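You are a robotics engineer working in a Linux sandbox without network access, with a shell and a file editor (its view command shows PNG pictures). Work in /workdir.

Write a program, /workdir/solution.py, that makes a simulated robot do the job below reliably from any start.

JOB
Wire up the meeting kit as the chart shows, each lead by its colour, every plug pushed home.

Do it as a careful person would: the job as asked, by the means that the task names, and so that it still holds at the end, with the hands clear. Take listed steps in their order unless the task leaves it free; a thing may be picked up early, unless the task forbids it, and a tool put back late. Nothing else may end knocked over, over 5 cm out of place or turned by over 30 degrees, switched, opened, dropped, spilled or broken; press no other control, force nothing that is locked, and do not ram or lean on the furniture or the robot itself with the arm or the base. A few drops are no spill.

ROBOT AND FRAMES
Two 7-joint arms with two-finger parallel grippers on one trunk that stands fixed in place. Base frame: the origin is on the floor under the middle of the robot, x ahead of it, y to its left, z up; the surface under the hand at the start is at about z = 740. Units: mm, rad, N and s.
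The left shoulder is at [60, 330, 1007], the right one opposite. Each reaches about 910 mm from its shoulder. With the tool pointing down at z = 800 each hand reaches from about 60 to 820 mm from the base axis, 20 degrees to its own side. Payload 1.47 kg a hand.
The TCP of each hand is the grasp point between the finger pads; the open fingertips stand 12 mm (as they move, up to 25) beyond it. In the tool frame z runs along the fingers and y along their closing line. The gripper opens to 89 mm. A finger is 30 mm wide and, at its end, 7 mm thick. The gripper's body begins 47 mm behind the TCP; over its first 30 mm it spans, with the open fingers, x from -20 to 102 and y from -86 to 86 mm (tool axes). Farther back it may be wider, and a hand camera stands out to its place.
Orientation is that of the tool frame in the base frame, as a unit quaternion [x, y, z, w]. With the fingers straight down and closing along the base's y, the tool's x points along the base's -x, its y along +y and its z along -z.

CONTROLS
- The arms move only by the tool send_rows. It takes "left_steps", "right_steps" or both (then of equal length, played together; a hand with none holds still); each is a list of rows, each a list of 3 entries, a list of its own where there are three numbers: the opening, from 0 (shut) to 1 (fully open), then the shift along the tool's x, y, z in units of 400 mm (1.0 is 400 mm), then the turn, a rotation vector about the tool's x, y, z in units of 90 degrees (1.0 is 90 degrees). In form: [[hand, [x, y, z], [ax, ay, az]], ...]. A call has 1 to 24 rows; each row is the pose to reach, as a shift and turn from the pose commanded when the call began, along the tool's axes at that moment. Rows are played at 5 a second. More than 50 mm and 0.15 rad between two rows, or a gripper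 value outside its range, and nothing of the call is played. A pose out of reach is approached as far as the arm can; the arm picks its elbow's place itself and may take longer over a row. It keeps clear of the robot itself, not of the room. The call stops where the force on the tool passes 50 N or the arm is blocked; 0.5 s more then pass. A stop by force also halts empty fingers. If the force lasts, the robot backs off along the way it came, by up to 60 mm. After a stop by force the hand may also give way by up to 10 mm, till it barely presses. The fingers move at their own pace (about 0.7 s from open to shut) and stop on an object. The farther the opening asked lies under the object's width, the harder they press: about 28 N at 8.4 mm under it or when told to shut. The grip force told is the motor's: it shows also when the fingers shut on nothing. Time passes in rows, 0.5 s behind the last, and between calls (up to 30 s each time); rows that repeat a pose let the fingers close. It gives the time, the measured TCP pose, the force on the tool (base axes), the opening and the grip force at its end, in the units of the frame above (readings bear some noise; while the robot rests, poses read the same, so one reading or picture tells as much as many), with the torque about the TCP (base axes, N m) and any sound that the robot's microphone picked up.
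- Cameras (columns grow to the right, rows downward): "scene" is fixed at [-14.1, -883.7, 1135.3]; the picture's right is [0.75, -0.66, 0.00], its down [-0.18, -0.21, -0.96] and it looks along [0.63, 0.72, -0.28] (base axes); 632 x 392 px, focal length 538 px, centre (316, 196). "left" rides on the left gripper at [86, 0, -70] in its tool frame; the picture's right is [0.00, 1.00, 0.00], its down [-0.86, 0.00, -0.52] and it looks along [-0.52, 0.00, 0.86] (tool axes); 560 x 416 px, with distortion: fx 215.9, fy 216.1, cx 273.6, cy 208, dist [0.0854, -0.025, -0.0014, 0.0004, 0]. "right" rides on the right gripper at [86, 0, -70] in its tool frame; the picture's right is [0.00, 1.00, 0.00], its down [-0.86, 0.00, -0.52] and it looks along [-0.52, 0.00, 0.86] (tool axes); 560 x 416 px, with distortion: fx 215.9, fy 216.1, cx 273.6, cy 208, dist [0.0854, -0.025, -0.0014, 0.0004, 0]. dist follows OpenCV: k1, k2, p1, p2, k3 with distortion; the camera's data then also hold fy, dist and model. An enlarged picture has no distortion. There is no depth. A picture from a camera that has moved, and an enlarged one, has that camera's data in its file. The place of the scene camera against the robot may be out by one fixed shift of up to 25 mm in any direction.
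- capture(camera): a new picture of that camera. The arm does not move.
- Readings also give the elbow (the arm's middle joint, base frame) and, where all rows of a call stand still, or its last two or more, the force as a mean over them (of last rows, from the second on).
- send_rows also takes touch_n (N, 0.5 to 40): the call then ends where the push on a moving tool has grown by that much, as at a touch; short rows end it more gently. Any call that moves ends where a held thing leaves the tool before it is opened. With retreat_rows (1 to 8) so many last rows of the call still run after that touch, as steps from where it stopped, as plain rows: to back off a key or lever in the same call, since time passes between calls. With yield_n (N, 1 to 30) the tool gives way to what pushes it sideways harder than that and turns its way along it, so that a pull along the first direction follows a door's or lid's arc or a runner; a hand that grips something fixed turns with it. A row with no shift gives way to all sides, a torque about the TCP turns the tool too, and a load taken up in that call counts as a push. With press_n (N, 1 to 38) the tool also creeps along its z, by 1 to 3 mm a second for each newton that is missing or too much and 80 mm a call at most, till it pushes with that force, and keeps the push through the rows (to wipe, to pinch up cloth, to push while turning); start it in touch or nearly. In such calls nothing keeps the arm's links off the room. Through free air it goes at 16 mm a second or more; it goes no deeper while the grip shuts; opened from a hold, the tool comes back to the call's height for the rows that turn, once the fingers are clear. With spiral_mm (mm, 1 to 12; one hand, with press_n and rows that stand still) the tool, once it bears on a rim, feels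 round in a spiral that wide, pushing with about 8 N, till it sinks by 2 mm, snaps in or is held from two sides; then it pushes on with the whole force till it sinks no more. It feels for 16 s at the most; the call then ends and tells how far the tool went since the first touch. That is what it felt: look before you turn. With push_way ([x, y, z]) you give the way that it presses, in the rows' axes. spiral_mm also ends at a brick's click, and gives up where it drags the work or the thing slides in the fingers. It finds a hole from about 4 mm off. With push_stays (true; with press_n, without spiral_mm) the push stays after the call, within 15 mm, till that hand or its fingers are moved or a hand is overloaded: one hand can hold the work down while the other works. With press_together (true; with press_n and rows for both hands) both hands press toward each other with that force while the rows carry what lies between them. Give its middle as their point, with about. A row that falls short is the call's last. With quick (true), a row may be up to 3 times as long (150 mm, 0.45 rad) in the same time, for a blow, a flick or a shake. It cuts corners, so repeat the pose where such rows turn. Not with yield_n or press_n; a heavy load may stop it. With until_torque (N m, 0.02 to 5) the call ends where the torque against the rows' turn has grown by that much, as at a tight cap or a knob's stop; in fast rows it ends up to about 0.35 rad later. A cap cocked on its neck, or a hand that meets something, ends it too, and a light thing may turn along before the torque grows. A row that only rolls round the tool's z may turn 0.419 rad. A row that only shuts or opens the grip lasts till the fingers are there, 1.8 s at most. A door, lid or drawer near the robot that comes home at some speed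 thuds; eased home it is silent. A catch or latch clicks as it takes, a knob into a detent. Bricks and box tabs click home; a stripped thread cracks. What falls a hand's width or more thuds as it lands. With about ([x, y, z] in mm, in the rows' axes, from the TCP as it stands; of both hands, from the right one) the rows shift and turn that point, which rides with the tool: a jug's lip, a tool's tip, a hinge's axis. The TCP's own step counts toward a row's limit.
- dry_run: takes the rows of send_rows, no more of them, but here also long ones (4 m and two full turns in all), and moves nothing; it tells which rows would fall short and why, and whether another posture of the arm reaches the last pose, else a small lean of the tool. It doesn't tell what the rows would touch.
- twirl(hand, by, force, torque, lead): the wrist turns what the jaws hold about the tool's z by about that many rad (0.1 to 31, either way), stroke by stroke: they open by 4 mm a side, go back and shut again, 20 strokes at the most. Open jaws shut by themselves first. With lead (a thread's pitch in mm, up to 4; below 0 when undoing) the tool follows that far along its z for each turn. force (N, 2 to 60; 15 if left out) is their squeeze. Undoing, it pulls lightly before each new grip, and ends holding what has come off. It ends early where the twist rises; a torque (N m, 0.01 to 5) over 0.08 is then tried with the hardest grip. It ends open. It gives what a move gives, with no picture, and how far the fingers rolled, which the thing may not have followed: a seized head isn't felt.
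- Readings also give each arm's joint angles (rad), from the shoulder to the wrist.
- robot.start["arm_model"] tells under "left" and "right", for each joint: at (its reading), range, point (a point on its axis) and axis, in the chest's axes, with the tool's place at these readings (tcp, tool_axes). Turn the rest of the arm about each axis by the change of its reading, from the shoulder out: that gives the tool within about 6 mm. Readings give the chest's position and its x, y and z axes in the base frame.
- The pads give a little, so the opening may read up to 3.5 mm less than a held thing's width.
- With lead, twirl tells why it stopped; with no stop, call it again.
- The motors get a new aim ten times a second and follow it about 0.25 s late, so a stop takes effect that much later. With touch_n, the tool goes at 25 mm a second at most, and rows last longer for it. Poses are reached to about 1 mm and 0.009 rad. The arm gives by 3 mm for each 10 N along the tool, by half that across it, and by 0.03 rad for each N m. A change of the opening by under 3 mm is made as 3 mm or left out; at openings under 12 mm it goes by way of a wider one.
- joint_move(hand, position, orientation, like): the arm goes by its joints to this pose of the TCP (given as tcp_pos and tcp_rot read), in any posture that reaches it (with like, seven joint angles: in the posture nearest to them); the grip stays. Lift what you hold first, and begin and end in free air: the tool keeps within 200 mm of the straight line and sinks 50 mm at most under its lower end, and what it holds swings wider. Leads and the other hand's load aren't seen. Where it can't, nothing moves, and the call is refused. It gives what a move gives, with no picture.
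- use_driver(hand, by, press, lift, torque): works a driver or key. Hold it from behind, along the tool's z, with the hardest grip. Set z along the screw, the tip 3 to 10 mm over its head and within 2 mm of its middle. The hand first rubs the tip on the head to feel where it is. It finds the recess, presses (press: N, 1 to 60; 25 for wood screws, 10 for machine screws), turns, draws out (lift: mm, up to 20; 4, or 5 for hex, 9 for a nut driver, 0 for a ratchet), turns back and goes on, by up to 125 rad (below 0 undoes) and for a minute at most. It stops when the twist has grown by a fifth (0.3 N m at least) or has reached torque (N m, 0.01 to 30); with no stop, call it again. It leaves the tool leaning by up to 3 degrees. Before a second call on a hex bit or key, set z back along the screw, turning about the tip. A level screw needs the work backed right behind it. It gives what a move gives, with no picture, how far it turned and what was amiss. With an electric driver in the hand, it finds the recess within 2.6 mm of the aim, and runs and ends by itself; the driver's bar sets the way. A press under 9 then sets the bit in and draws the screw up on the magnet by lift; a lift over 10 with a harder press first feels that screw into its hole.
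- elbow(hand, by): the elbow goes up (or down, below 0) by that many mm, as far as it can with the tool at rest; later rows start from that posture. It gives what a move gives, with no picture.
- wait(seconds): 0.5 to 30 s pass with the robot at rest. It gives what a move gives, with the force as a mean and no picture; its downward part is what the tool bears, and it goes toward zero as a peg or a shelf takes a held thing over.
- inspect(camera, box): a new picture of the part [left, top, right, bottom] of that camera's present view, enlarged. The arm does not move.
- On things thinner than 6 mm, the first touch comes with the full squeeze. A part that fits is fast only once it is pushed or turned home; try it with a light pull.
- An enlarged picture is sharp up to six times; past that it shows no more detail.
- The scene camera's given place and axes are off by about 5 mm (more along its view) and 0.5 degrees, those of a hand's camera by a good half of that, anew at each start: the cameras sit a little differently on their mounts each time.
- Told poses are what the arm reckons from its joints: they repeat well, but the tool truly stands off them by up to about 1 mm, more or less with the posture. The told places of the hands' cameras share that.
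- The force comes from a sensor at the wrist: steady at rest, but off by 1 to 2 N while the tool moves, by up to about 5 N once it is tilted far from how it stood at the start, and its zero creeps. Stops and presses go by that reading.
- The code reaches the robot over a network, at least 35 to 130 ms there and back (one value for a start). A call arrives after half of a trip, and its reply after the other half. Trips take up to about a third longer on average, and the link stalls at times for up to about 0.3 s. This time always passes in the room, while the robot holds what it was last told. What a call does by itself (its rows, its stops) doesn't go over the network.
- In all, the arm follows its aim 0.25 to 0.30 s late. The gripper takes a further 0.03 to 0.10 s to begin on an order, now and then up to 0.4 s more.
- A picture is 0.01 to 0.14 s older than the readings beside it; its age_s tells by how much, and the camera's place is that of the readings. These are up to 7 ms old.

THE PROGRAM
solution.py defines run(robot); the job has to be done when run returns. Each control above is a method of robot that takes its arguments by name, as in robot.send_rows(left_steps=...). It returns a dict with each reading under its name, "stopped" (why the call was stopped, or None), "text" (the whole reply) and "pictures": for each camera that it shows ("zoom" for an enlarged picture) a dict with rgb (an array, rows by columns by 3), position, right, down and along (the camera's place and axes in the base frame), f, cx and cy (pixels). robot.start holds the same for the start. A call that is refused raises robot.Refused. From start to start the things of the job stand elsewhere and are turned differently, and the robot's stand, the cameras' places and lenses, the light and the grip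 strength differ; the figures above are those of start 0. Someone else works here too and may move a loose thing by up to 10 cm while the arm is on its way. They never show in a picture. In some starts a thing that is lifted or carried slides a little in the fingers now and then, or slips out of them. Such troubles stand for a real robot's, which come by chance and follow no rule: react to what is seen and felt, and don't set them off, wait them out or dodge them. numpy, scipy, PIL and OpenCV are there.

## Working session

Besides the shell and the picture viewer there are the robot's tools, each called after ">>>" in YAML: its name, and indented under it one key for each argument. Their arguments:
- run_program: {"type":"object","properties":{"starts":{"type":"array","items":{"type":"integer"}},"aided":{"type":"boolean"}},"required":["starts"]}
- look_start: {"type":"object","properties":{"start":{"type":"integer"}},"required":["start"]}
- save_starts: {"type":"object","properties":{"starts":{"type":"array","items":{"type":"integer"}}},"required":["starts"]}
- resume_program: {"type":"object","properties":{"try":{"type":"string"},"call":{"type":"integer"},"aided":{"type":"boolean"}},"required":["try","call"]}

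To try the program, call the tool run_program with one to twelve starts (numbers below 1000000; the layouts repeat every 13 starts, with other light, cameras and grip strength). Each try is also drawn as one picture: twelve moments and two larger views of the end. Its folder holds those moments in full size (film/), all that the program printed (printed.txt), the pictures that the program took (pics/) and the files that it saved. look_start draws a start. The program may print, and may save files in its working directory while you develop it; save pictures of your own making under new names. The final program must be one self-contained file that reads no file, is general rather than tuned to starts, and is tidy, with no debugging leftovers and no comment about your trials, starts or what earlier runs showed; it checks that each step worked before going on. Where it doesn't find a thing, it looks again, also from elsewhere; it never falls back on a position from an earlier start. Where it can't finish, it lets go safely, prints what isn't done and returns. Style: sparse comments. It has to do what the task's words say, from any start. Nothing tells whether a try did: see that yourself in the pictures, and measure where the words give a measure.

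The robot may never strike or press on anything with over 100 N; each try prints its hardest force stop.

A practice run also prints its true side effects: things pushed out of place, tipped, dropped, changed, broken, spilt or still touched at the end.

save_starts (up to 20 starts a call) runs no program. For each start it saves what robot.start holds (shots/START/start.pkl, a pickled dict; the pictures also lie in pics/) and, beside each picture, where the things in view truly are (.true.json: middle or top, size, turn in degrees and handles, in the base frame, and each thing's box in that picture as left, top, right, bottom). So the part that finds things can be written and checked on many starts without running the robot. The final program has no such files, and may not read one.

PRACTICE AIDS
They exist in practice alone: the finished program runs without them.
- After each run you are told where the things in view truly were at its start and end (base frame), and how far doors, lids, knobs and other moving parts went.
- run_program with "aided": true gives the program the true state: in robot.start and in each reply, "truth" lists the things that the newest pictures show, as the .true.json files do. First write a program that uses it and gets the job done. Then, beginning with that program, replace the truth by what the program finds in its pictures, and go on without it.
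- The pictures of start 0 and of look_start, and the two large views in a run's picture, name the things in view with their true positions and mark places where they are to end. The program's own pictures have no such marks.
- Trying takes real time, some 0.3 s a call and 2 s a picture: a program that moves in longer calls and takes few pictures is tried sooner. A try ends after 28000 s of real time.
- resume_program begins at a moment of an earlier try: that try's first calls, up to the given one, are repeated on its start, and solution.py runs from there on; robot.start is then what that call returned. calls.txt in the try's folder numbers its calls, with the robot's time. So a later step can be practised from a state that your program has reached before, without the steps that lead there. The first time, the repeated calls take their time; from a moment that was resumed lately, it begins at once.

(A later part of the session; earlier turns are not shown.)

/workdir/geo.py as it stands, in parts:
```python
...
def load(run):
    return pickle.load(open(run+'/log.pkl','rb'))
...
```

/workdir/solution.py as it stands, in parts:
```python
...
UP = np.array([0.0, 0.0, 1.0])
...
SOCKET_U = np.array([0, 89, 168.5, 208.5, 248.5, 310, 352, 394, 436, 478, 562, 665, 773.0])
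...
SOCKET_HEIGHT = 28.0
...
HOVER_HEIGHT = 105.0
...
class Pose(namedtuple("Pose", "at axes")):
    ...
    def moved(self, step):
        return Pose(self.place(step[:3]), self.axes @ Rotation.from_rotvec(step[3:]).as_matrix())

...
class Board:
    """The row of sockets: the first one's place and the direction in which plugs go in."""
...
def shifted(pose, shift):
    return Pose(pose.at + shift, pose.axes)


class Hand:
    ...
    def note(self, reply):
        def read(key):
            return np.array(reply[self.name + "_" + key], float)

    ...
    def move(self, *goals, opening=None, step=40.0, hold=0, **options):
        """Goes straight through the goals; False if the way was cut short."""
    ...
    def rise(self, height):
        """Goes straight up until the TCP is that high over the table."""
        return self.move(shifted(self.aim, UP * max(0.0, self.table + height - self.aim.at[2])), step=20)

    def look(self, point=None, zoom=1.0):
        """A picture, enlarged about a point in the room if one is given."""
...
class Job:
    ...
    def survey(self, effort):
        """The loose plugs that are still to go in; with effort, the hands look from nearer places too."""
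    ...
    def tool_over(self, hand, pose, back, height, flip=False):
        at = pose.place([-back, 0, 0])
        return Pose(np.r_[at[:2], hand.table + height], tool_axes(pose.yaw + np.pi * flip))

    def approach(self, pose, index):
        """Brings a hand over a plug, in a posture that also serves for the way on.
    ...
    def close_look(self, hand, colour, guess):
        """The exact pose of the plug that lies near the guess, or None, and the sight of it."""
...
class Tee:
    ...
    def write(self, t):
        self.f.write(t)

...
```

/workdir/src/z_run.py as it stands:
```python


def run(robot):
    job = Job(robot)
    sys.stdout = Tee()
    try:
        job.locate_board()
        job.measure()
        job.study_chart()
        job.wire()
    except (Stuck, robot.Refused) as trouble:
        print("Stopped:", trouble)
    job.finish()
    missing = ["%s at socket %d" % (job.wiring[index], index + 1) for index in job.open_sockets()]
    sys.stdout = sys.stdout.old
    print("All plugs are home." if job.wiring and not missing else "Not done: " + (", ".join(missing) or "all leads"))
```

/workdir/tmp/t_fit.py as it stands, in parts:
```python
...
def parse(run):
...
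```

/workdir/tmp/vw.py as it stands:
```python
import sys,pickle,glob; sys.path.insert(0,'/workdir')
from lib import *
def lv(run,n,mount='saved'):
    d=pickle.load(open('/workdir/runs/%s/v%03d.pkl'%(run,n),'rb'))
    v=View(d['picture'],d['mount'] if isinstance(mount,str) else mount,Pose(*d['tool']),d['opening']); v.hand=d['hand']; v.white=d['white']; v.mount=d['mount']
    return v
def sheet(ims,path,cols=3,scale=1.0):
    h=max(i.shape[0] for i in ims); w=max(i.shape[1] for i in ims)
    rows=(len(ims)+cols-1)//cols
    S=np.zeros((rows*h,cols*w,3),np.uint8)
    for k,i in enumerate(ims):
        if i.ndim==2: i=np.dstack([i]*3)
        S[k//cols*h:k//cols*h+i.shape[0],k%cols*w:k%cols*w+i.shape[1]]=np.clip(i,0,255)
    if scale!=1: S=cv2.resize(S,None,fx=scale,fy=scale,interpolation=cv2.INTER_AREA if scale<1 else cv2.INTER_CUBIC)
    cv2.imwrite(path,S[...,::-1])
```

```bash
cd /workdir && cat > tmp/x1.py <<'E'
from vw import *
ims=[lv('010_start4',n).rgb for n in (12,60,62,65,79,124)]
sheet(ims,'/workdir/tmp/x.png',3)
E
cd tmp && python3 x1.py; cat ../runs/010_start4/printed.txt | head -60; grep -n "STOP\|stopped" ../runs/010_start4/log.txt | cut -c1-250 | head -30
```

```text
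   left 0.0 [ 398.6  234.7 1085.9] F [0. 0. 0.] o 88.8 j7 -2.751 el 389.1  
   right 0.0 [ 432.7 -164.1 1032. ] F [0. 0. 0.] o 88.8 j7 -2.449 el -417.8  
Not done: yellow at socket 2, blue at socket 4
7:   left 13.7 [558.1 170.7 766.1] F [-0.1  0.1  0.5] o 24.0 j7 -2.712 el 278.1  stopped in row 14 (left hand): the force on the tool changed by as much as was asked; the commanded pose now lies on the row's line, as far along as the tool got
16:   right 26.5 [ 558.  -146.8  764.9] F [-0.3 -0.2  0.4] o 24.0 j7 -2.686 el -266.1  stopped in row 14 (right hand): the force on the tool changed by as much as was asked; the commanded pose now lies on the row's line, as far along as the tool got
414:   left 446.3 [607.4 333.8 774.1] F [-0.1 -0.3  0.9] o 22.8 j7 -2.857 el 363.0  stopped in row 13 (left hand): the force on the tool changed by as much as was asked; the commanded pose now lies on the row's line, as far along as the tool got
430:   left 458.3 [525.4 307.  769.8] F [-0.3 -0.3  1.3] o 14.8 j7 -2.803 el 360.1  stopped in row 13 (left hand): the force on the tool changed by as much as was asked; the commanded pose now lies on the row's line, as far along as the tool got
446:   left 469.8 [594.8 333.  779.8] F [-0.1 -0.5  0.2] o 22.8 j7 -2.796 el 361.8  stopped in row 12 (left hand): the force on the tool changed by as much as was asked; the commanded pose now lies on the row's line, as far along as the tool got
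462:   left 482.1 [538.2 308.1 769.7] F [-0.3 -0.5  1.6] o 14.8 j7 -2.789 el 361.9  stopped in row 13 (left hand): the force on the tool changed by as much as was asked; the commanded pose now lies on the row's line, as far along as the tool got
516:   left 541.3 [606.2 335.9 795. ] F [-0.7 -0.2  0.9] o 23.2 j7 -2.772 el 362.0  stopped in row 9 (left hand): the force on the tool changed by as much as was asked; the commanded pose now lies on the row's line, as far along as the tool got
532:   left 553.1 [527.2 306.1 769.6] F [ 0.2 -0.7  1.1] o 14.8 j7 -2.789 el 359.9  stopped in row 13 (left hand): the force on the tool changed by as much as was asked; the commanded pose now lies on the row's line, as far along as the tool got
548:   left 565.1 [595.2 333.3 789. ] F [-1.2 -0.5  3. ] o 23.2 j7 -2.765 el 360.9  stopped in row 10 (left hand): the force on the tool changed by as much as was asked; the commanded pose now lies on the row's line, as far along as the tool got
564:   left 576.9 [537.9 308.6 770. ] F [-0.1 -0.7  1.1] o 14.8 j7 -2.782 el 362.0  stopped in row 13 (left hand): the force on the tool changed by as much as was asked; the commanded pose now lies on the row's line, as far along as the tool got
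580:   left 588.5 [582.6 330.7 779.7] F [ 0.1 -0.3  0.7] o 22.8 j7 -2.745 el 359.9  stopped in row 13 (left hand): the force on the tool changed by as much as was asked; the commanded pose now lies on the row's line, as far along as the tool got
596:   left 600.2 [552.5 309.8 774.1] F [-0.8 -0.7  1.9] o 22.8 j7 -2.782 el 362.9  stopped in row 13 (left hand): the force on the tool changed by as much as was asked; the commanded pose now lies on the row's line, as far along as the tool got
612:   left 611.8 [583.8 329.9 779.5] F [ 0.2 -0.7  1.8] o 28.8 j7 -2.723 el 359.9  stopped in row 12 (left hand): the force on the tool changed by as much as was asked; the commanded pose now lies on the row's line, as far along as the tool got
628:   left 623.4 [561.9 311.  779.9] F [ 0.  -0.4  0.6] o 22.0 j7 -2.808 el 364.0  stopped in row 11 (left hand): the force on the tool changed by as much as was asked; the commanded pose now lies on the row's line, as far along as the tool got
644:   left 634.8 [583.7 329.9 779.9] F [ 0.  -0.5  0.7] o 22.0 j7 -2.721 el 360.1  stopped in row 12 (left hand): the force on the tool changed by as much as was asked; the commanded pose now lies on the row's line, as far along as the tool got
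660:   left 646.4 [566.7 311.5 779.3] F [ 0.1 -0.4  0.6] o 28.8 j7 -2.787 el 365.8  stopped in row 12 (left hand): the force on the tool changed by as much as was asked; the commanded pose now lies on the row's line, as far along as the tool got
676:   left 657.2 [609.1 339.  797.7] F [-0.4 -0.3  1.5] o 22.0 j7 -2.733 el 361.2  stopped in row 8 (left hand): the force on the tool changed by as much as was asked; the commanded pose now lies on the row's line, as far along as the tool got
692:   left 668.5 [566.4 311.6 779.6] F [ 0.5 -0.4  0.7] o 22.0 j7 -2.798 el 365.1  stopped in row 12 (left hand): the force on the tool changed by as much as was asked; the commanded pose now lies on the row's line, as far along as the tool got
708:   left 679.9 [580.4 329.1 779.9] F [ 0.3 -0.1  0.3] o 22.0 j7 -2.712 el 358.9  stopped in row 12 (left hand): the force on the tool changed by as much as was asked; the commanded pose now lies on the row's line, as far along as the tool got
724:   left 691.4 [569.3 311.6 779.8] F [ 0.1 -0.1  0.4] o 22.0 j7 -2.8 el 365.8  stopped in row 12 (left hand): the force on the tool changed by as much as was asked; the commanded pose now lies on the row's line, as far along as the tool got
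740:   left 702.6 [598.7 334.9 790.1] F [-1.8 -0.5  2.9] o 22.0 j7 -2.724 el 361.1  stopped in row 10 (left hand): the force on the tool changed by as much as was asked; the commanded pose now lies on the row's line, as far along as the tool got
756:   left 714.3 [553.2 309.6 770.5] F [-0.6  0.   2.5] o 22.0 j7 -2.791 el 364.0  stopped in row 13 (left hand): the force on the tool changed by as much as was asked; the commanded pose now lies on the row's line, as far along as the tool got
```

View /workdir/tmp/x.png

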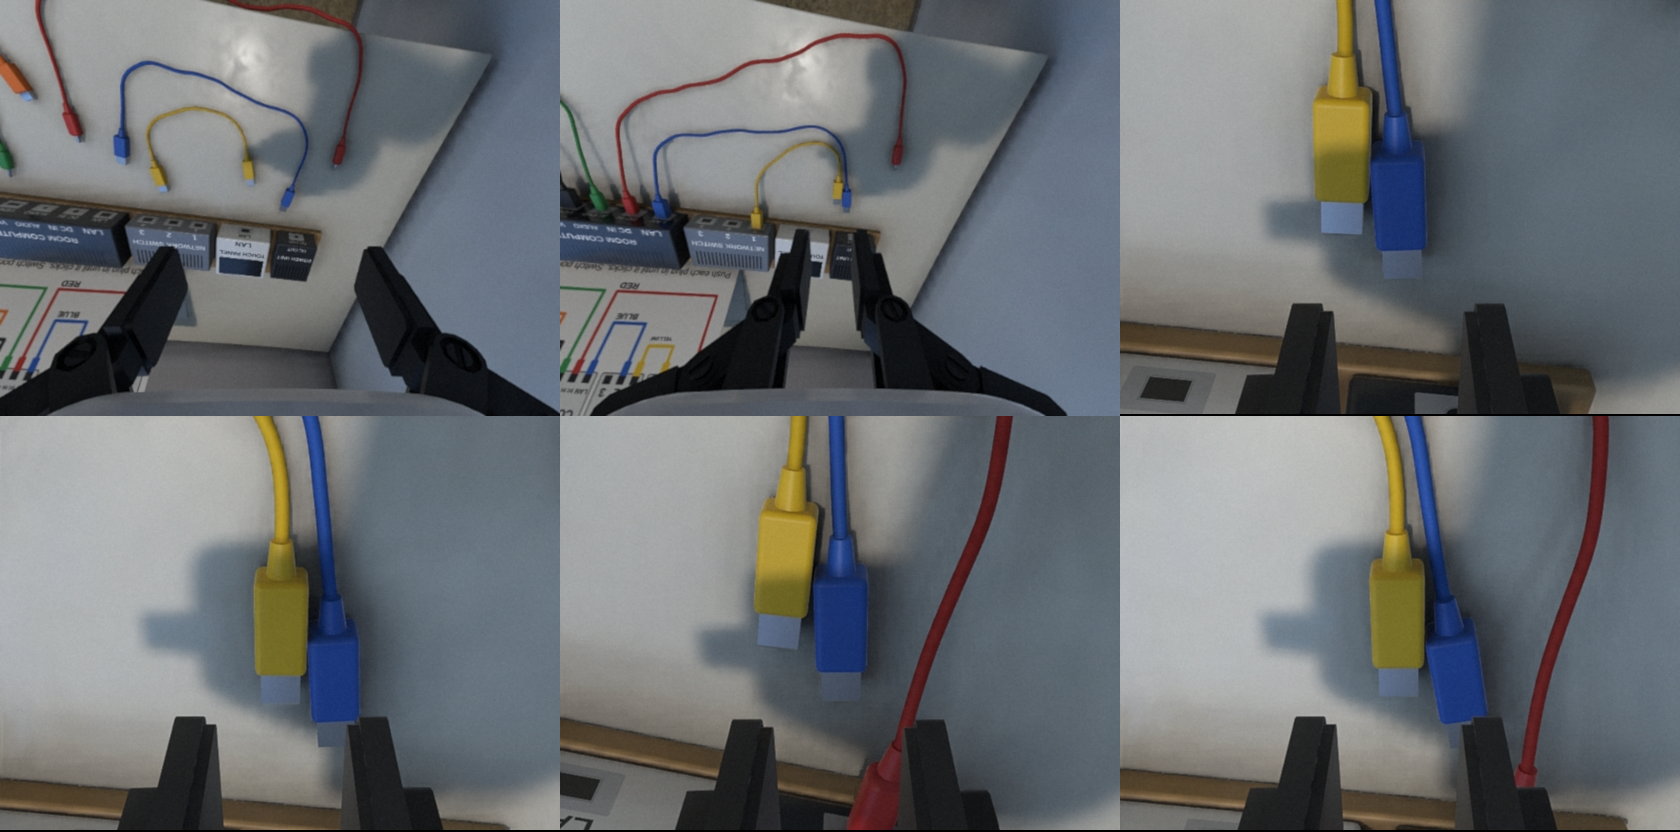

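```bash
cd /workdir && head -5 runs/010_start4/calls.txt | cut -c1-200; awk '$0 ~ /43[0-9]\.|44[0-2]\./' runs/010_start4/calls.txt | cut -c1-160 | head -30; grep -n "^calib\|^table\|^chart" runs/010_start4/log.txt | cut -c1-600; sed -n 396,418p runs/010_start4/log.txt | cut -c1-300; ls tmp | head -80; cat build.sh
```

```text
1 5.0 s joint_move
2 5.1 s capture
3 6.8 s joint_move
4 8.8 s joint_move
5 10.3 s send_rows
267 430.9 s send_rows
268 432.2 s send_rows
269 433.5 s send_rows
270 434.6 s send_rows
271 435.9 s send_rows
272 438.1 s joint_move
273 438.3 s capture
274 438.5 s capture
275 441.1 s joint_move
276 441.2 s inspect
9:table left 740.943
18:table right 739.957
37:calib 34 0.159 [0.73 0.78 0.8  0.9  0.97] [649.65 354.04  -1.59   1.1    0.04   2.04  -2.48  -2.11  -0.1    1.59   0.55  -1.29   0.89  -9.07   1.7   -0.59   0.22  -0.38  -0.36  -0.42   0.13  -0.     0.36   0.23   0.12   0.03   0.59   0.  ]
41:chart {0: 'red', 1: 'yellow', 2: 'yellow', 3: 'blue', 5: 'blue', 6: 'red', 7: 'green', 8: 'black', 9: 'orange', 10: 'black', 11: 'orange', 12: 'green'}
   right 430.9 [ 630.1 -207.5  789.1] F [-16.6  -1.3   3.5] o 20.8 j7 -2.796 el -321.0 heard: snap 
   right 432.2 [ 630.1 -207.5  789.2] F [-19.6  -1.3   3.5] o 20.8 j7 -2.796 el -321.0  
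   right 433.5 [ 630.1 -207.5  789.2] F [-0.4  0.2 -2.7] o 20.8 j7 -2.796 el -321.0  
   right 434.6 [ 630.6 -207.6  790. ] F [-0.9 -0.1 -0.4] o 30.8 j7 -2.796 el -321.0  
   right 435.9 [ 630.2 -208.3  845.3] F [-0.1  0.1 -0.5] o 30.8 j7 -2.815 el -323.0  
   right 438.1 [ 497.9 -290.1 1000.2] F [-0.1 -0.2 -1.2] o 30.8 j7 -2.793 el -362.8  
   pic 60 left 216
   pic 61 right 216
survey 0 [('blue', [23.0, 47.0], 0.13, 1.03), ('red', [-37.0, 133.0], 0.13, 1.03), ('yellow', [43.0, 63.0], 0.0, 1.07)]
costs [0.62, 0.75, 0.65]
=== TAKE blue 3
plan left False 1.73
   left 441.1 [583.1 328.8 846.3] F [-0.1 -0.5  0.2] o 22.8 j7 -2.923 el 352.9  
   pic 62 left 649
close 1.193 0.9 [-2.43  0.93 -0.09] 0.035 0.007
   TRUTH hover blue est-true [-0.36  0.47  0.94] yaw -0.482 tilt 90 [740.0, 754.0]
grasp 7 [1.93 1.92 2.34 1.15 2.89 0.6  1.85 0.01 0.78]
   left 443.1 [606.3 333.5 827.4] F [ 0.  -0.4 -0.1] o 22.8 j7 -2.883 el 358.0  
   left 446.3 [607.4 333.8 774.1] F [-0.1 -0.3  0.9] o 22.8 j7 -2.857 el 363.0  stopped in row 13 (left hand): the force on the tool changed by as much as was asked; the commanded pose now lies on the row's line, as far along as the tool got
   left 447.8 [607.  334.  846.5] F [ 0.1 -0.5  0.1] o 22.8 j7 -2.889 el 357.9  
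=== SETBACK blue
   left 450.1 [ 499.3  290.4 1000.7] F [ 0.1 -0.6  0.1] o 22.8 j7 -2.8 el 360.9  
   pic 63 left 216
B.pkl
a.py
b.py
boards.pkl
det0.png
det1.png
det2.png
det3.png
m1.png
m2.png
mont.py
mont2.py
s.png
sm.sh
t_det.py
t_det2.py
t_fit.py
tr.py
v.py
vw.py
x.png
x1.py
z_tol.py
cd /workdir; cat src/[a-y]_*.py > lib.py; cat lib.py ${1:-src/z_run.py} > solution.py 2>/dev/null; true
```

```bash
cd /workdir && cat > tmp/mkresume.py <<'E'
# usage: mkresume.py RUN "seated list" body.py  -> builds solution.py that restores the job's state and runs body(job, robot)
import sys,re,pickle,base64,zlib,glob,os,numpy as np,subprocess
run,seated,body=sys.argv[1:4]
n=int(re.search(r'start(\d+)',run).group(1))
st=pickle.load(open('/workdir/shots/%d/start.pkl'%n,'rb'))
def plain(x):
    if isinstance(x,dict): return {k:plain(v) for k,v in x.items() if k not in('rgb','truth')}
    if isinstance(x,np.ndarray): return x.tolist()
    return x
st=plain(dict(st))
log=open('/workdir/runs/%s/log.txt'%run).read()
tables={h:float(re.findall(r'table %s ([\d.]+)'%h,log)[-1]) for h in('left','right')}
x=[float(a) for a in re.findall(r'^calib .*\[(.*?)\]$',log,re.M)[-1].split()]
wiring=eval([w for w in re.findall(r'^chart (.*)',log,re.M) if len(w)>5][-1])
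white={}
for f in sorted(glob.glob('/workdir/runs/%s/v*.pkl'%run))[:30]:
    d=pickle.load(open(f,'rb'))
    if d['white'] is not None: white[d['hand']]=list(map(float,d['white']))
src='''

def restore(robot):
    st = %r
    for p in st["pictures"].values():
        p["rgb"] = np.zeros((416, 560, 3), np.uint8)
    class R:
        start = st
        def __getattr__(self, k): return getattr(robot, k)
    job = Job(R())
    sys.stdout = Tee()
    tables, x, white = %r, np.array(%r), %r
    job.board = Board([x[0], x[1], np.mean(list(tables.values())) + SOCKET_HEIGHT], x[2] / 1000, SOCKET_U + x[15:])
    job.wiring, job.seated = %r, set(%s)
    now = robot.wait(seconds=0.5)
    for k, hand in enumerate(job.hands):
        hand.mount = x[3 + 6 * k:9 + 6 * k] / [1, 1, 1, 1000, 1000, 1000]
        hand.table, hand.white = tables[hand.name], np.array(white[hand.name])
        hand.note(now)
        hand.aim, hand.grip = hand.pose, hand.opening
    return job


def run(robot):
    job = restore(robot)
    try:
        body(job, robot)
    except Exception:
        import traceback
        print(traceback.format_exc())
    sys.stdout = sys.stdout.old

''' % (st,tables,x,white,wiring,seated)
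open('/workdir/tmp/z_res.py','w').write(src+open(body).read())
subprocess.run(['bash','/workdir/build.sh','tmp/z_res.py'])
E
cat > tmp/b1.py <<'E'
def body(job, robot):
    loose = job.survey(0)
    plug = [p for p in loose if p.colour == "blue"][0]
    hand, flip = job.approach(plug.pose, 3)
    pose, sight = job.close_look(hand, "blue", plug.pose)
    kind = job.kind("blue")
    over = job.tool_over(hand, pose.moved(np.r_[0, 2.0, 0, 0, 0, 0]), 15, 24.1 + kind.height)
    hand.move(shifted(over, 12 * UP), opening=0, step=15, hold=4)
    rest = hand.force
    hand.move(shifted(over, -4 * UP), step=2, touch_n=3)
    print("over", over.at, hand.pose.at)
    hand.move(shifted(hand.aim, -1.0 * UP), hold=2)
    hand.look(pose.at, 3)
    way = pose.axes @ np.array([-0.6, 0.8, 0])
    for k in range(4):
        hand.move(shifted(hand.aim, 10 * way), step=3, hold=1)
        hand.look(pose.at, 3)
    hand.rise(HOVER_HEIGHT)
    hand.look(pose.at, 3)
    robot.wait(seconds=5)
    hand.look(pose.at, 3)
E
python3 tmp/mkresume.py 010_start4 "[2,12,5,6,7,8,9,11,10]" tmp/b1.py; python3 -c "import ast;ast.parse(open('solution.py').read())"
```

```text
(no output)
```

>>> resume_program:
  try: "010_start4"
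  call: 272
  aided: true

```text
start 4: the program ran to its end; ended at 465 s after 23 calls; force stops 0; side effects: none; picture: runs/011_start4/film.png
truly, at the start (base frame, mm): red lead middle [389.0, 200.0, 734.0]; red plug middle [502.0, 391.0, 746.0], turned -87.0 degrees; red plug middle [520.0, 21.0, 746.0], turned -88.0 degrees; blue lead middle [469.0, 220.0, 743.0]; blue plug middle [587.0, 328.0, 747.0], turned -100.0 degrees; blue plug middle [541.0, 77.0, 747.0], turned -100.0 degrees; yellow lead middle [498.0, 175.0, 742.0]; yellow plug middle [547.0, 259.0, 747.0], turned -77.0 degrees; yellow plug middle [580.0, 123.0, 747.0], turned -77.0 degrees; green lead middle [425.0, -247.0, 742.0]; green plug middle [590.0, -88.0, 746.0], turned -98.0 degrees; green plug middle [512.0, -450.0, 746.0], turned -100.0 degrees; orange lead middle [431.0, -189.0, 745.0]; orange plug middle [476.0, -30.0, 746.0], turned -68.0 degrees; orange plug middle [561.0, -290.0, 746.0], turned -77.0 degrees; black lead middle [519.0, -250.0, 742.0]
truly, at the end (base frame, mm): red lead middle [453.0, 183.0, 746.0]; red plug middle [502.0, 391.0, 746.0], turned -81.0 degrees; red plug middle [635.0, 2.0, 768.0], turned -90.0 degrees; blue lead middle [518.0, 178.0, 747.0]; blue plug middle [560.0, 357.0, 747.0], turned -57.0 degrees; blue plug middle [636.0, 44.0, 768.0], turned -90.0 degrees; yellow lead middle [539.0, 238.0, 752.0]; yellow plug middle [573.0, 311.0, 747.0], turned -85.0 degrees; yellow plug middle [636.0, 186.0, 768.0], turned -90.0 degrees; green lead middle [512.0, -233.0, 749.0]; green plug middle [637.0, -40.0, 768.0], turned -90.0 degrees; green plug middle [637.0, -420.0, 768.0], turned -90.0 degrees; orange lead middle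 [530.0, -217.0, 754.0]; orange plug middle [634.0, -124.0, 768.0], turned -91.0 degrees; orange plug middle [634.0, -312.0, 769.0], turned -90.0 degrees; black lead middle [566.0, -145.0, 760.0]
   left 0.0 [ 398.6  234.7 1085.9] F [0. 0. 0.] o 88.8 j7 -2.751 el 389.1  
   right 0.0 [ 432.7 -164.1 1032. ] F [0. 0. 0.] o 88.8 j7 -2.449 el -417.8
```

```bash
cd /workdir; cut -c1-220 runs/011_start4/log.txt; cat > tmp/x1.py <<'E'
from vw import *
import glob
run=sys.argv[1]; ns=[int(a) for a in sys.argv[2:]]
ims=[lv(run,n).rgb for n in ns]
sheet(ims,'/workdir/tmp/x.png',4 if len(ns)>6 else 3, 0.8 if len(ns)>6 else 1)
E
cd tmp; python3 x1.py 011_start4 3 4 5 6 7 8 9 10
```

```text
   left 439.3 [ 499.7  290.6 1000.8] F [-0.1 -0.5  0. ] o 22.8 j7 -2.8 el 360.9  
   right 439.3 [ 498.3 -289.8 1000. ] F [-0.1  0.  -0.8] o 30.8 j7 -2.793 el -361.9  
   left 440.4 [ 499.6  290.7 1000.8] F [ 0.  -0.5  0.1] o 22.8 j7 -2.8 el 360.9  
   right 441.4 [ 498.3 -289.8 1000. ] F [-0.3  0.  -0.8] o 30.8 j7 -2.793 el -361.9  
   pic 1 left 216
   pic 2 right 216
survey 0 [('blue', [23.0, 45.0], 0.13, 1.02), ('red', [-37.0, 133.0], 0.13, 1.04), ('yellow', [43.0, 63.0], 0.0, 1.09)]
plan left False 1.718
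   left 444.3 [585.6 328.9 845.7] F [ 0.  -0.6 -0.2] o 22.8 j7 -2.925 el 353.0  
   pic 3 left 649
close 1.175 0.927 [-4.57  1.16 -0.06] 0.037 0.001
   left 446.9 [584.2 331.5 791.2] F [-0.2 -0.5  0. ] o 0.0 j7 -2.864 el 359.0  
   left 449.1 [584.5 331.4 779. ] F [ 0.  -0.5  0.1] o 0.0 j7 -2.855 el 359.9  stopped in row 8 (left hand): the force on the tool changed by as much as was asked; the commanded pose now lies on the row's line, as far al
over [584.67 331.11 779.04] [584.5 331.4 779. ]
   left 450.4 [584.5 331.4 778.9] F [-0.3 -0.4  2.5] o 0.0 j7 -2.855 el 360.0  
   pic 4 left 656
   left 452.3 [577.8 338.3 778.8] F [ 1.1 -1.3  2.5] o 0.0 j7 -2.871 el 362.0  
   pic 5 left 657
   left 454.1 [569.8 344.6 778.9] F [-0.2 -1.8  2.9] o 0.0 j7 -2.887 el 363.0  
   pic 6 left 658
   left 455.9 [562.8 351.8 778.9] F [ 0.9 -1.6  3. ] o 0.0 j7 -2.904 el 365.0  
   pic 7 left 660
   left 457.8 [556.2 358.5 779.1] F [ 0.8 -1.4  2.8] o 0.0 j7 -2.92 el 366.0  
   pic 8 left 664
   left 459.4 [555.4 359.2 846. ] F [ 0.  -0.4  0. ] o 0.0 j7 -2.964 el 356.1  
   pic 9 left 651
   pic 10 left 651
```

View /workdir/tmp/x.png

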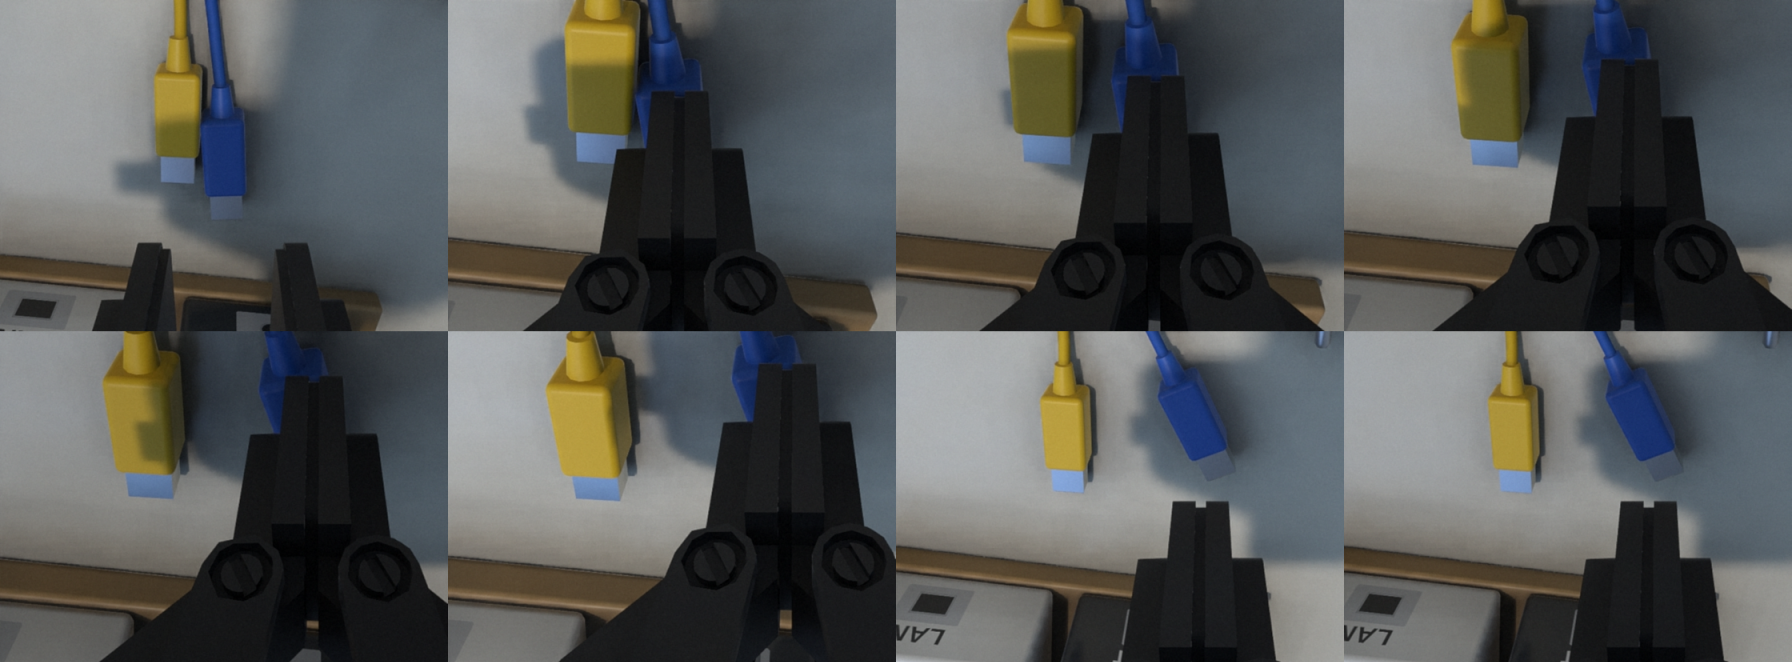

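```bash
cd /workdir && bash tmp/sm.sh 010_start2 010_start1 010_start3 | cut -c1-200; grep -n -B3 "SLID" runs/010_start2/log.txt | grep "pic\|in hand" | cut -c1-120
```

```text
## 010_start2
 board [700. 354. 768.] 0.0 0.806 STOP table left 740.36 STOP table right 741.66 calib 36 0.144 chartNO chartOK
  59.9 yellow 1 L p15 c1.24/0.93 g0 w-0.2 h0.76/0.8 h1.17/0.82 o(-0.17,-0.47,0.93) <snap -10.6>
  95.8 orange 9 R p20 c1.24/0.82 g0 w-0.2 h-0.62/0.61 h0.1/0.62 o(-0.02,0.21,0.93) <snap -22.6>
 132.4 black 8 R p25 c1.09/0.80 g1 w0.2 h-1.05/0.64 h3.41/0.52 SLID set down 21.2 SETBACK
 162.5 yellow 2 L p30 c1.25/0.94 g0 w0.1 h0.75/0.76 h1.26/0.76 o(-0.05,-0.52,0.94) <snap -10.1>
 197.1 blue 5 L p35 c1.13/1.0 g0 w-0.2 h1.18/0.74 h1.27/0.76 o(0.01,-0.44,0.94) <snap -13.2>
 235.7 blue 3 L p40 c1.24/1.0 g0 w-0.2 h0.58/0.81 h0.73/0.68 o(-0.02,-0.08,0.94) <snap -8.4>
 273.1 red 0 L p45 c1.21/0.89 g0 w-0.2 h0.58/0.59 h0.83/0.73 o(0.76,0.04,0.92) <snap -14.3>
 312.7 red 6 R p50 c1.20/0.65 g0 w-0.2 h-1.25/0.71 h-0.14/0.72 o(-0.07,0.69,0.87) <snap -15.>
 349.6 black 8 R p55 c0.90/0.85 R p56 c0.92/0.71 R p57 c0.95/0.80 g0 w0.2 h-1.28/0.55 h4.23/0.57 SLID set down 21.2 SETBACK
 381.8 orange 11 R p62 c1.25/0.87 g0 w-0.2 h-0.05/0.71 h-1./0.47 o(-0.72,-0.37,0.94) <snap -15.1>
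 416.1 green 12 R p67 c1.21/0.67 g0 w-0.1 h-0.5/0.75 h-0.3/0.73 o(-0.37,-0.22,0.89) <snap -10.2>
 453.9 black 8 R p72 c1.11/0.84 g0 w-0.1 h-1.4/0.54 h3.95/0.54 SLID set down 20.9 SETBACK
 482.1 black 8 R p77 c1.02/0.68 g0 w0.2 h-0.48/0.56 h0.14/0.60 o(-0.12,0.34,0.92) <snap -10.8>
 515.6 black 10 R p82 c1.23/0.74 g3 w0.2 set down 21.2 SETBACK
 535.0 black 10 R p85 c1.24/0.80 g0 w0.2 h1.62/0.76 h3.32/0.58 o(-0.13,0.2,0.92) <snap -31.7> survey1
 605.0 green 7 R p98 c1.21/0.80 g0 w-0.1 h-0.9/0.68 h-0.29/0.64 o(0.12,0.36,0.88) <snap -14.3>
 v0:0.21/0.99 v1:0.39/0.99 v2:0.57/0.99 v3:0.14/1.0 v5:-1.15/0.98 v6:-0.01/1.0 v7:0.22/0.98 v8:0.2/0.53 v9:0.33/0.91 v10:1.45/0.70 v11:-0.17/1.0 v12:-0.57/1.0 end 667.2
## 010_start1
 board [604. 308. 768.] 0.0 0.754 STOP table left 740.154 STOP table right 740.354 calib 39 0.146 chartOK
  55.0 green 7 R p14 c1.24/1.0 g0 w0.0 h0.67/0.87 h0.64/0.75 o(-0.06,0.27,0.90) <snap -11.5>
  90.5 orange 9 R p19 c1.25/0.94 g0 w-0.2 h0.6/0.77 h1.57/0.83 o(0.29,0.66,0.94) <snap -12.7>
 121.9 black 8 R p24 c1.08/0.94 g0 w-0.1 h-0.85/0.56 h-0.6/0.62 o(0.01,0.18,0.93) <snap -14.1>
 157.0 black 10 R p29 c1.25/0.84 g0 w-0.1 h0.47/0.57 h1.05/0.60 o(0.17,0.38,0.93) <snap -18.5>
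 190.9 yellow 2 L p34 c1.25/0.98 g0 w-0.2 h-0.93/0.73 h-0.46/0.73 o(-0.08,0.09,0.91) <snap -9.9>
 228.3 red 0 L p39 c1.14/0.87 g0 w0.2 h-0.04/0.78 h-0.44/0.81 o(0.33,0.09,0.92) <snap -14.>
 271.8 orange 11 R p44 c1.25/0.95 g0 w-0.2 h-0.15/0.79 h0.62/0.73 o(-0.98,0.24,0.95) <snap -12.9>
 306.9 green 12 R p49 c1.21/0.89 g0 w0.0 h0.33/0.76 h0.57/0.81 o(0.07,0.96,0.89) <snap -14.>
 352.8 red 6 R p54 c1.21/0.77 g0 w0.2 h0.4/0.72 h0.44/0.74 o(-0.03,0.03,0.89) <snap -20.1>
 392.3 blue 5 L p59 c1.22/1.0 g0 w-0.2 h-0.07/0.81 h0.21/0.73 o(-0.18,0.17,0.89) <snap -11.3>
 426.2 blue 3 L p64 c1.23/1.0 g8 w-11.8 set down 3.2 STOP SETBACK
 448.4 yellow 1 L p67 c1.24/0.98 g0 w0.3 h-0.35/0.74 h-0.13/0.68 o(-0.01,0.2,0.92) <snap -9.5>
 489.1 blue 3 L p72 c1.17/1.0 g0 w-0.2 h-0.24/0.79 h0.1/0.75 o(-0.13,0.14,0.94) <snap -26.5>
 v0:-0.05/0.96 v1:0.39/0.97 v2:0.97/0.97 v3:0.67/1.0 v5:0.45/1.0 v6:-0.36/0.95 v7:-0.39/1.0 v8:-0.06/0.67 v9:0.15/1.0 v10:1.05/0.60 v11:0.82/0.81 v12:1.64/1.0 end 552.3
## 010_start3
 board [500. 454. 768.] 0.0 0.53 board [500. 454. 768.] 0.0 0.684 STOP table left 740.06 STOP table right 740.26 calib 40 0.163 chartOK
  65.4 yellow 2 L p16 c1.25/0.93 g0 w-0.3 h0.02/0.64 h-0.96/0.68 o(-0.21,-0.7,0.93) <snap -14.1>
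 106.0 blue 5 L p21 c1.15/0.99 g0 w0.0 h0.43/0.76 h0.72/0.78 o(-0.41,-0.31,0.93) <snap -13.5>
 148.5 red 6 L p26 c1.19/0.78 g0 w0.3 h-0.08/0.87 h0.73/0.86 o(-0.09,-0.49,0.91) <snap -19.8>
 187.9 green 7 L p31 c1.22/1.0 g0 w-0.1 h-0.25/0.72 h-0.31/0.79 o(-0.32,-0.36,0.90) <snap -14.5>
 224.2 orange 9 R p36 c1.24/0.98 g0 w-0.2 h-0.84/0.66 h-0.88/0.72 o(-0.73,0.02,0.96) <snap -21.9>
 260.1 black 8 R p41 c1.08/0.77 g4 w0.3 set down 21.3 SETBACK
 283.7 blue 3 L p44 c1.25/1.0 g6 w-7.7 set down 7.3 SETBACK
 312.4 yellow 1 L p47 c1.24/0.92 g0 w-0.3 h-0.05/0.64 h-0.83/0.69 o(-0.29,-0.06,0.93) <snap -15.4>
 350.0 red 0 L p52 c1.15/1.0 g0 w0.3 h-0.15/0.66 h0.19/0.84 o(0.43,-0.25,0.90) <snap -19.9>
 389.9 black 8 R p57 c1.11/0.89 g0 w0.3 h-1.66/0.56 h-1.05/0.60 o(-0.3,-0.1,0.94) <snap -10.1>
 422.3 orange 11 R p62 c1.22/0.94 g0 w-0.2 h-0.88/0.71 h-0.77/0.67 o(-0.81,-0.26,0.96) <snap -10.8>
 456.9 green 12 R p67 c1.23/0.89 g0 w-0.1 h-0.7/0.81 h-0.32/0.78 o(-1.06,-0.53,0.90) <snap -11.7>
 494.1 black 10 R p72 c1.24/0.90 g0 w0.3 h-1./0.67 h-0.77/0.52 o(-0.1,-0.43,0.94) <snap -12.3> survey1
 558.8 blue 3 L p85 c0.86/0.88 g4 w0.0 set down 15.0 SETBACK
 581.1 blue 3 L p88 c1.16/0.97 g0 w0.0 h-0.54/0.71 h-0.69/0.63 o(-0.28,-0.54,0.91) <snap -26.8>
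 v0:0.25/0.91 v1:0.56/0.99 v2:0.77/0.97 v3:0.54/1.0 v5:-0.21/0.94 v6:0.01/1.0 v7:-0.98/0.96 v8:-1.2/0.49 v9:0.21/0.95 v10:0.12/0.49 v11:0.28/1.0 v12:-0.17/0.86 end 646.5
139-   pic 27 right 764
140-in hand [ 3.41 -1.61 -0.  ] 0.528
366-   pic 59 right 764
367-in hand [ 4.23 -1.4  -0.01] 0.57
468-   pic 74 right 764
469-in hand [ 3.95 -1.85 -0.01] 0.542
```

```bash
cd /workdir/tmp; cat > x2.py <<'E'
from vw import *
ims=[]
for run,ns in (('010_start2',(26,27,58,59,73,74,86,87)),('010_start1',(25,26,30,31))):
  for n in ns:
    r=lv(run,n).rgb.astype(np.float32)
    ims.append(255*(r/255)**0.6)
sheet(ims,'/workdir/tmp/x.png',4,0.8)
E
python3 x2.py
```

```text
(no output)
```

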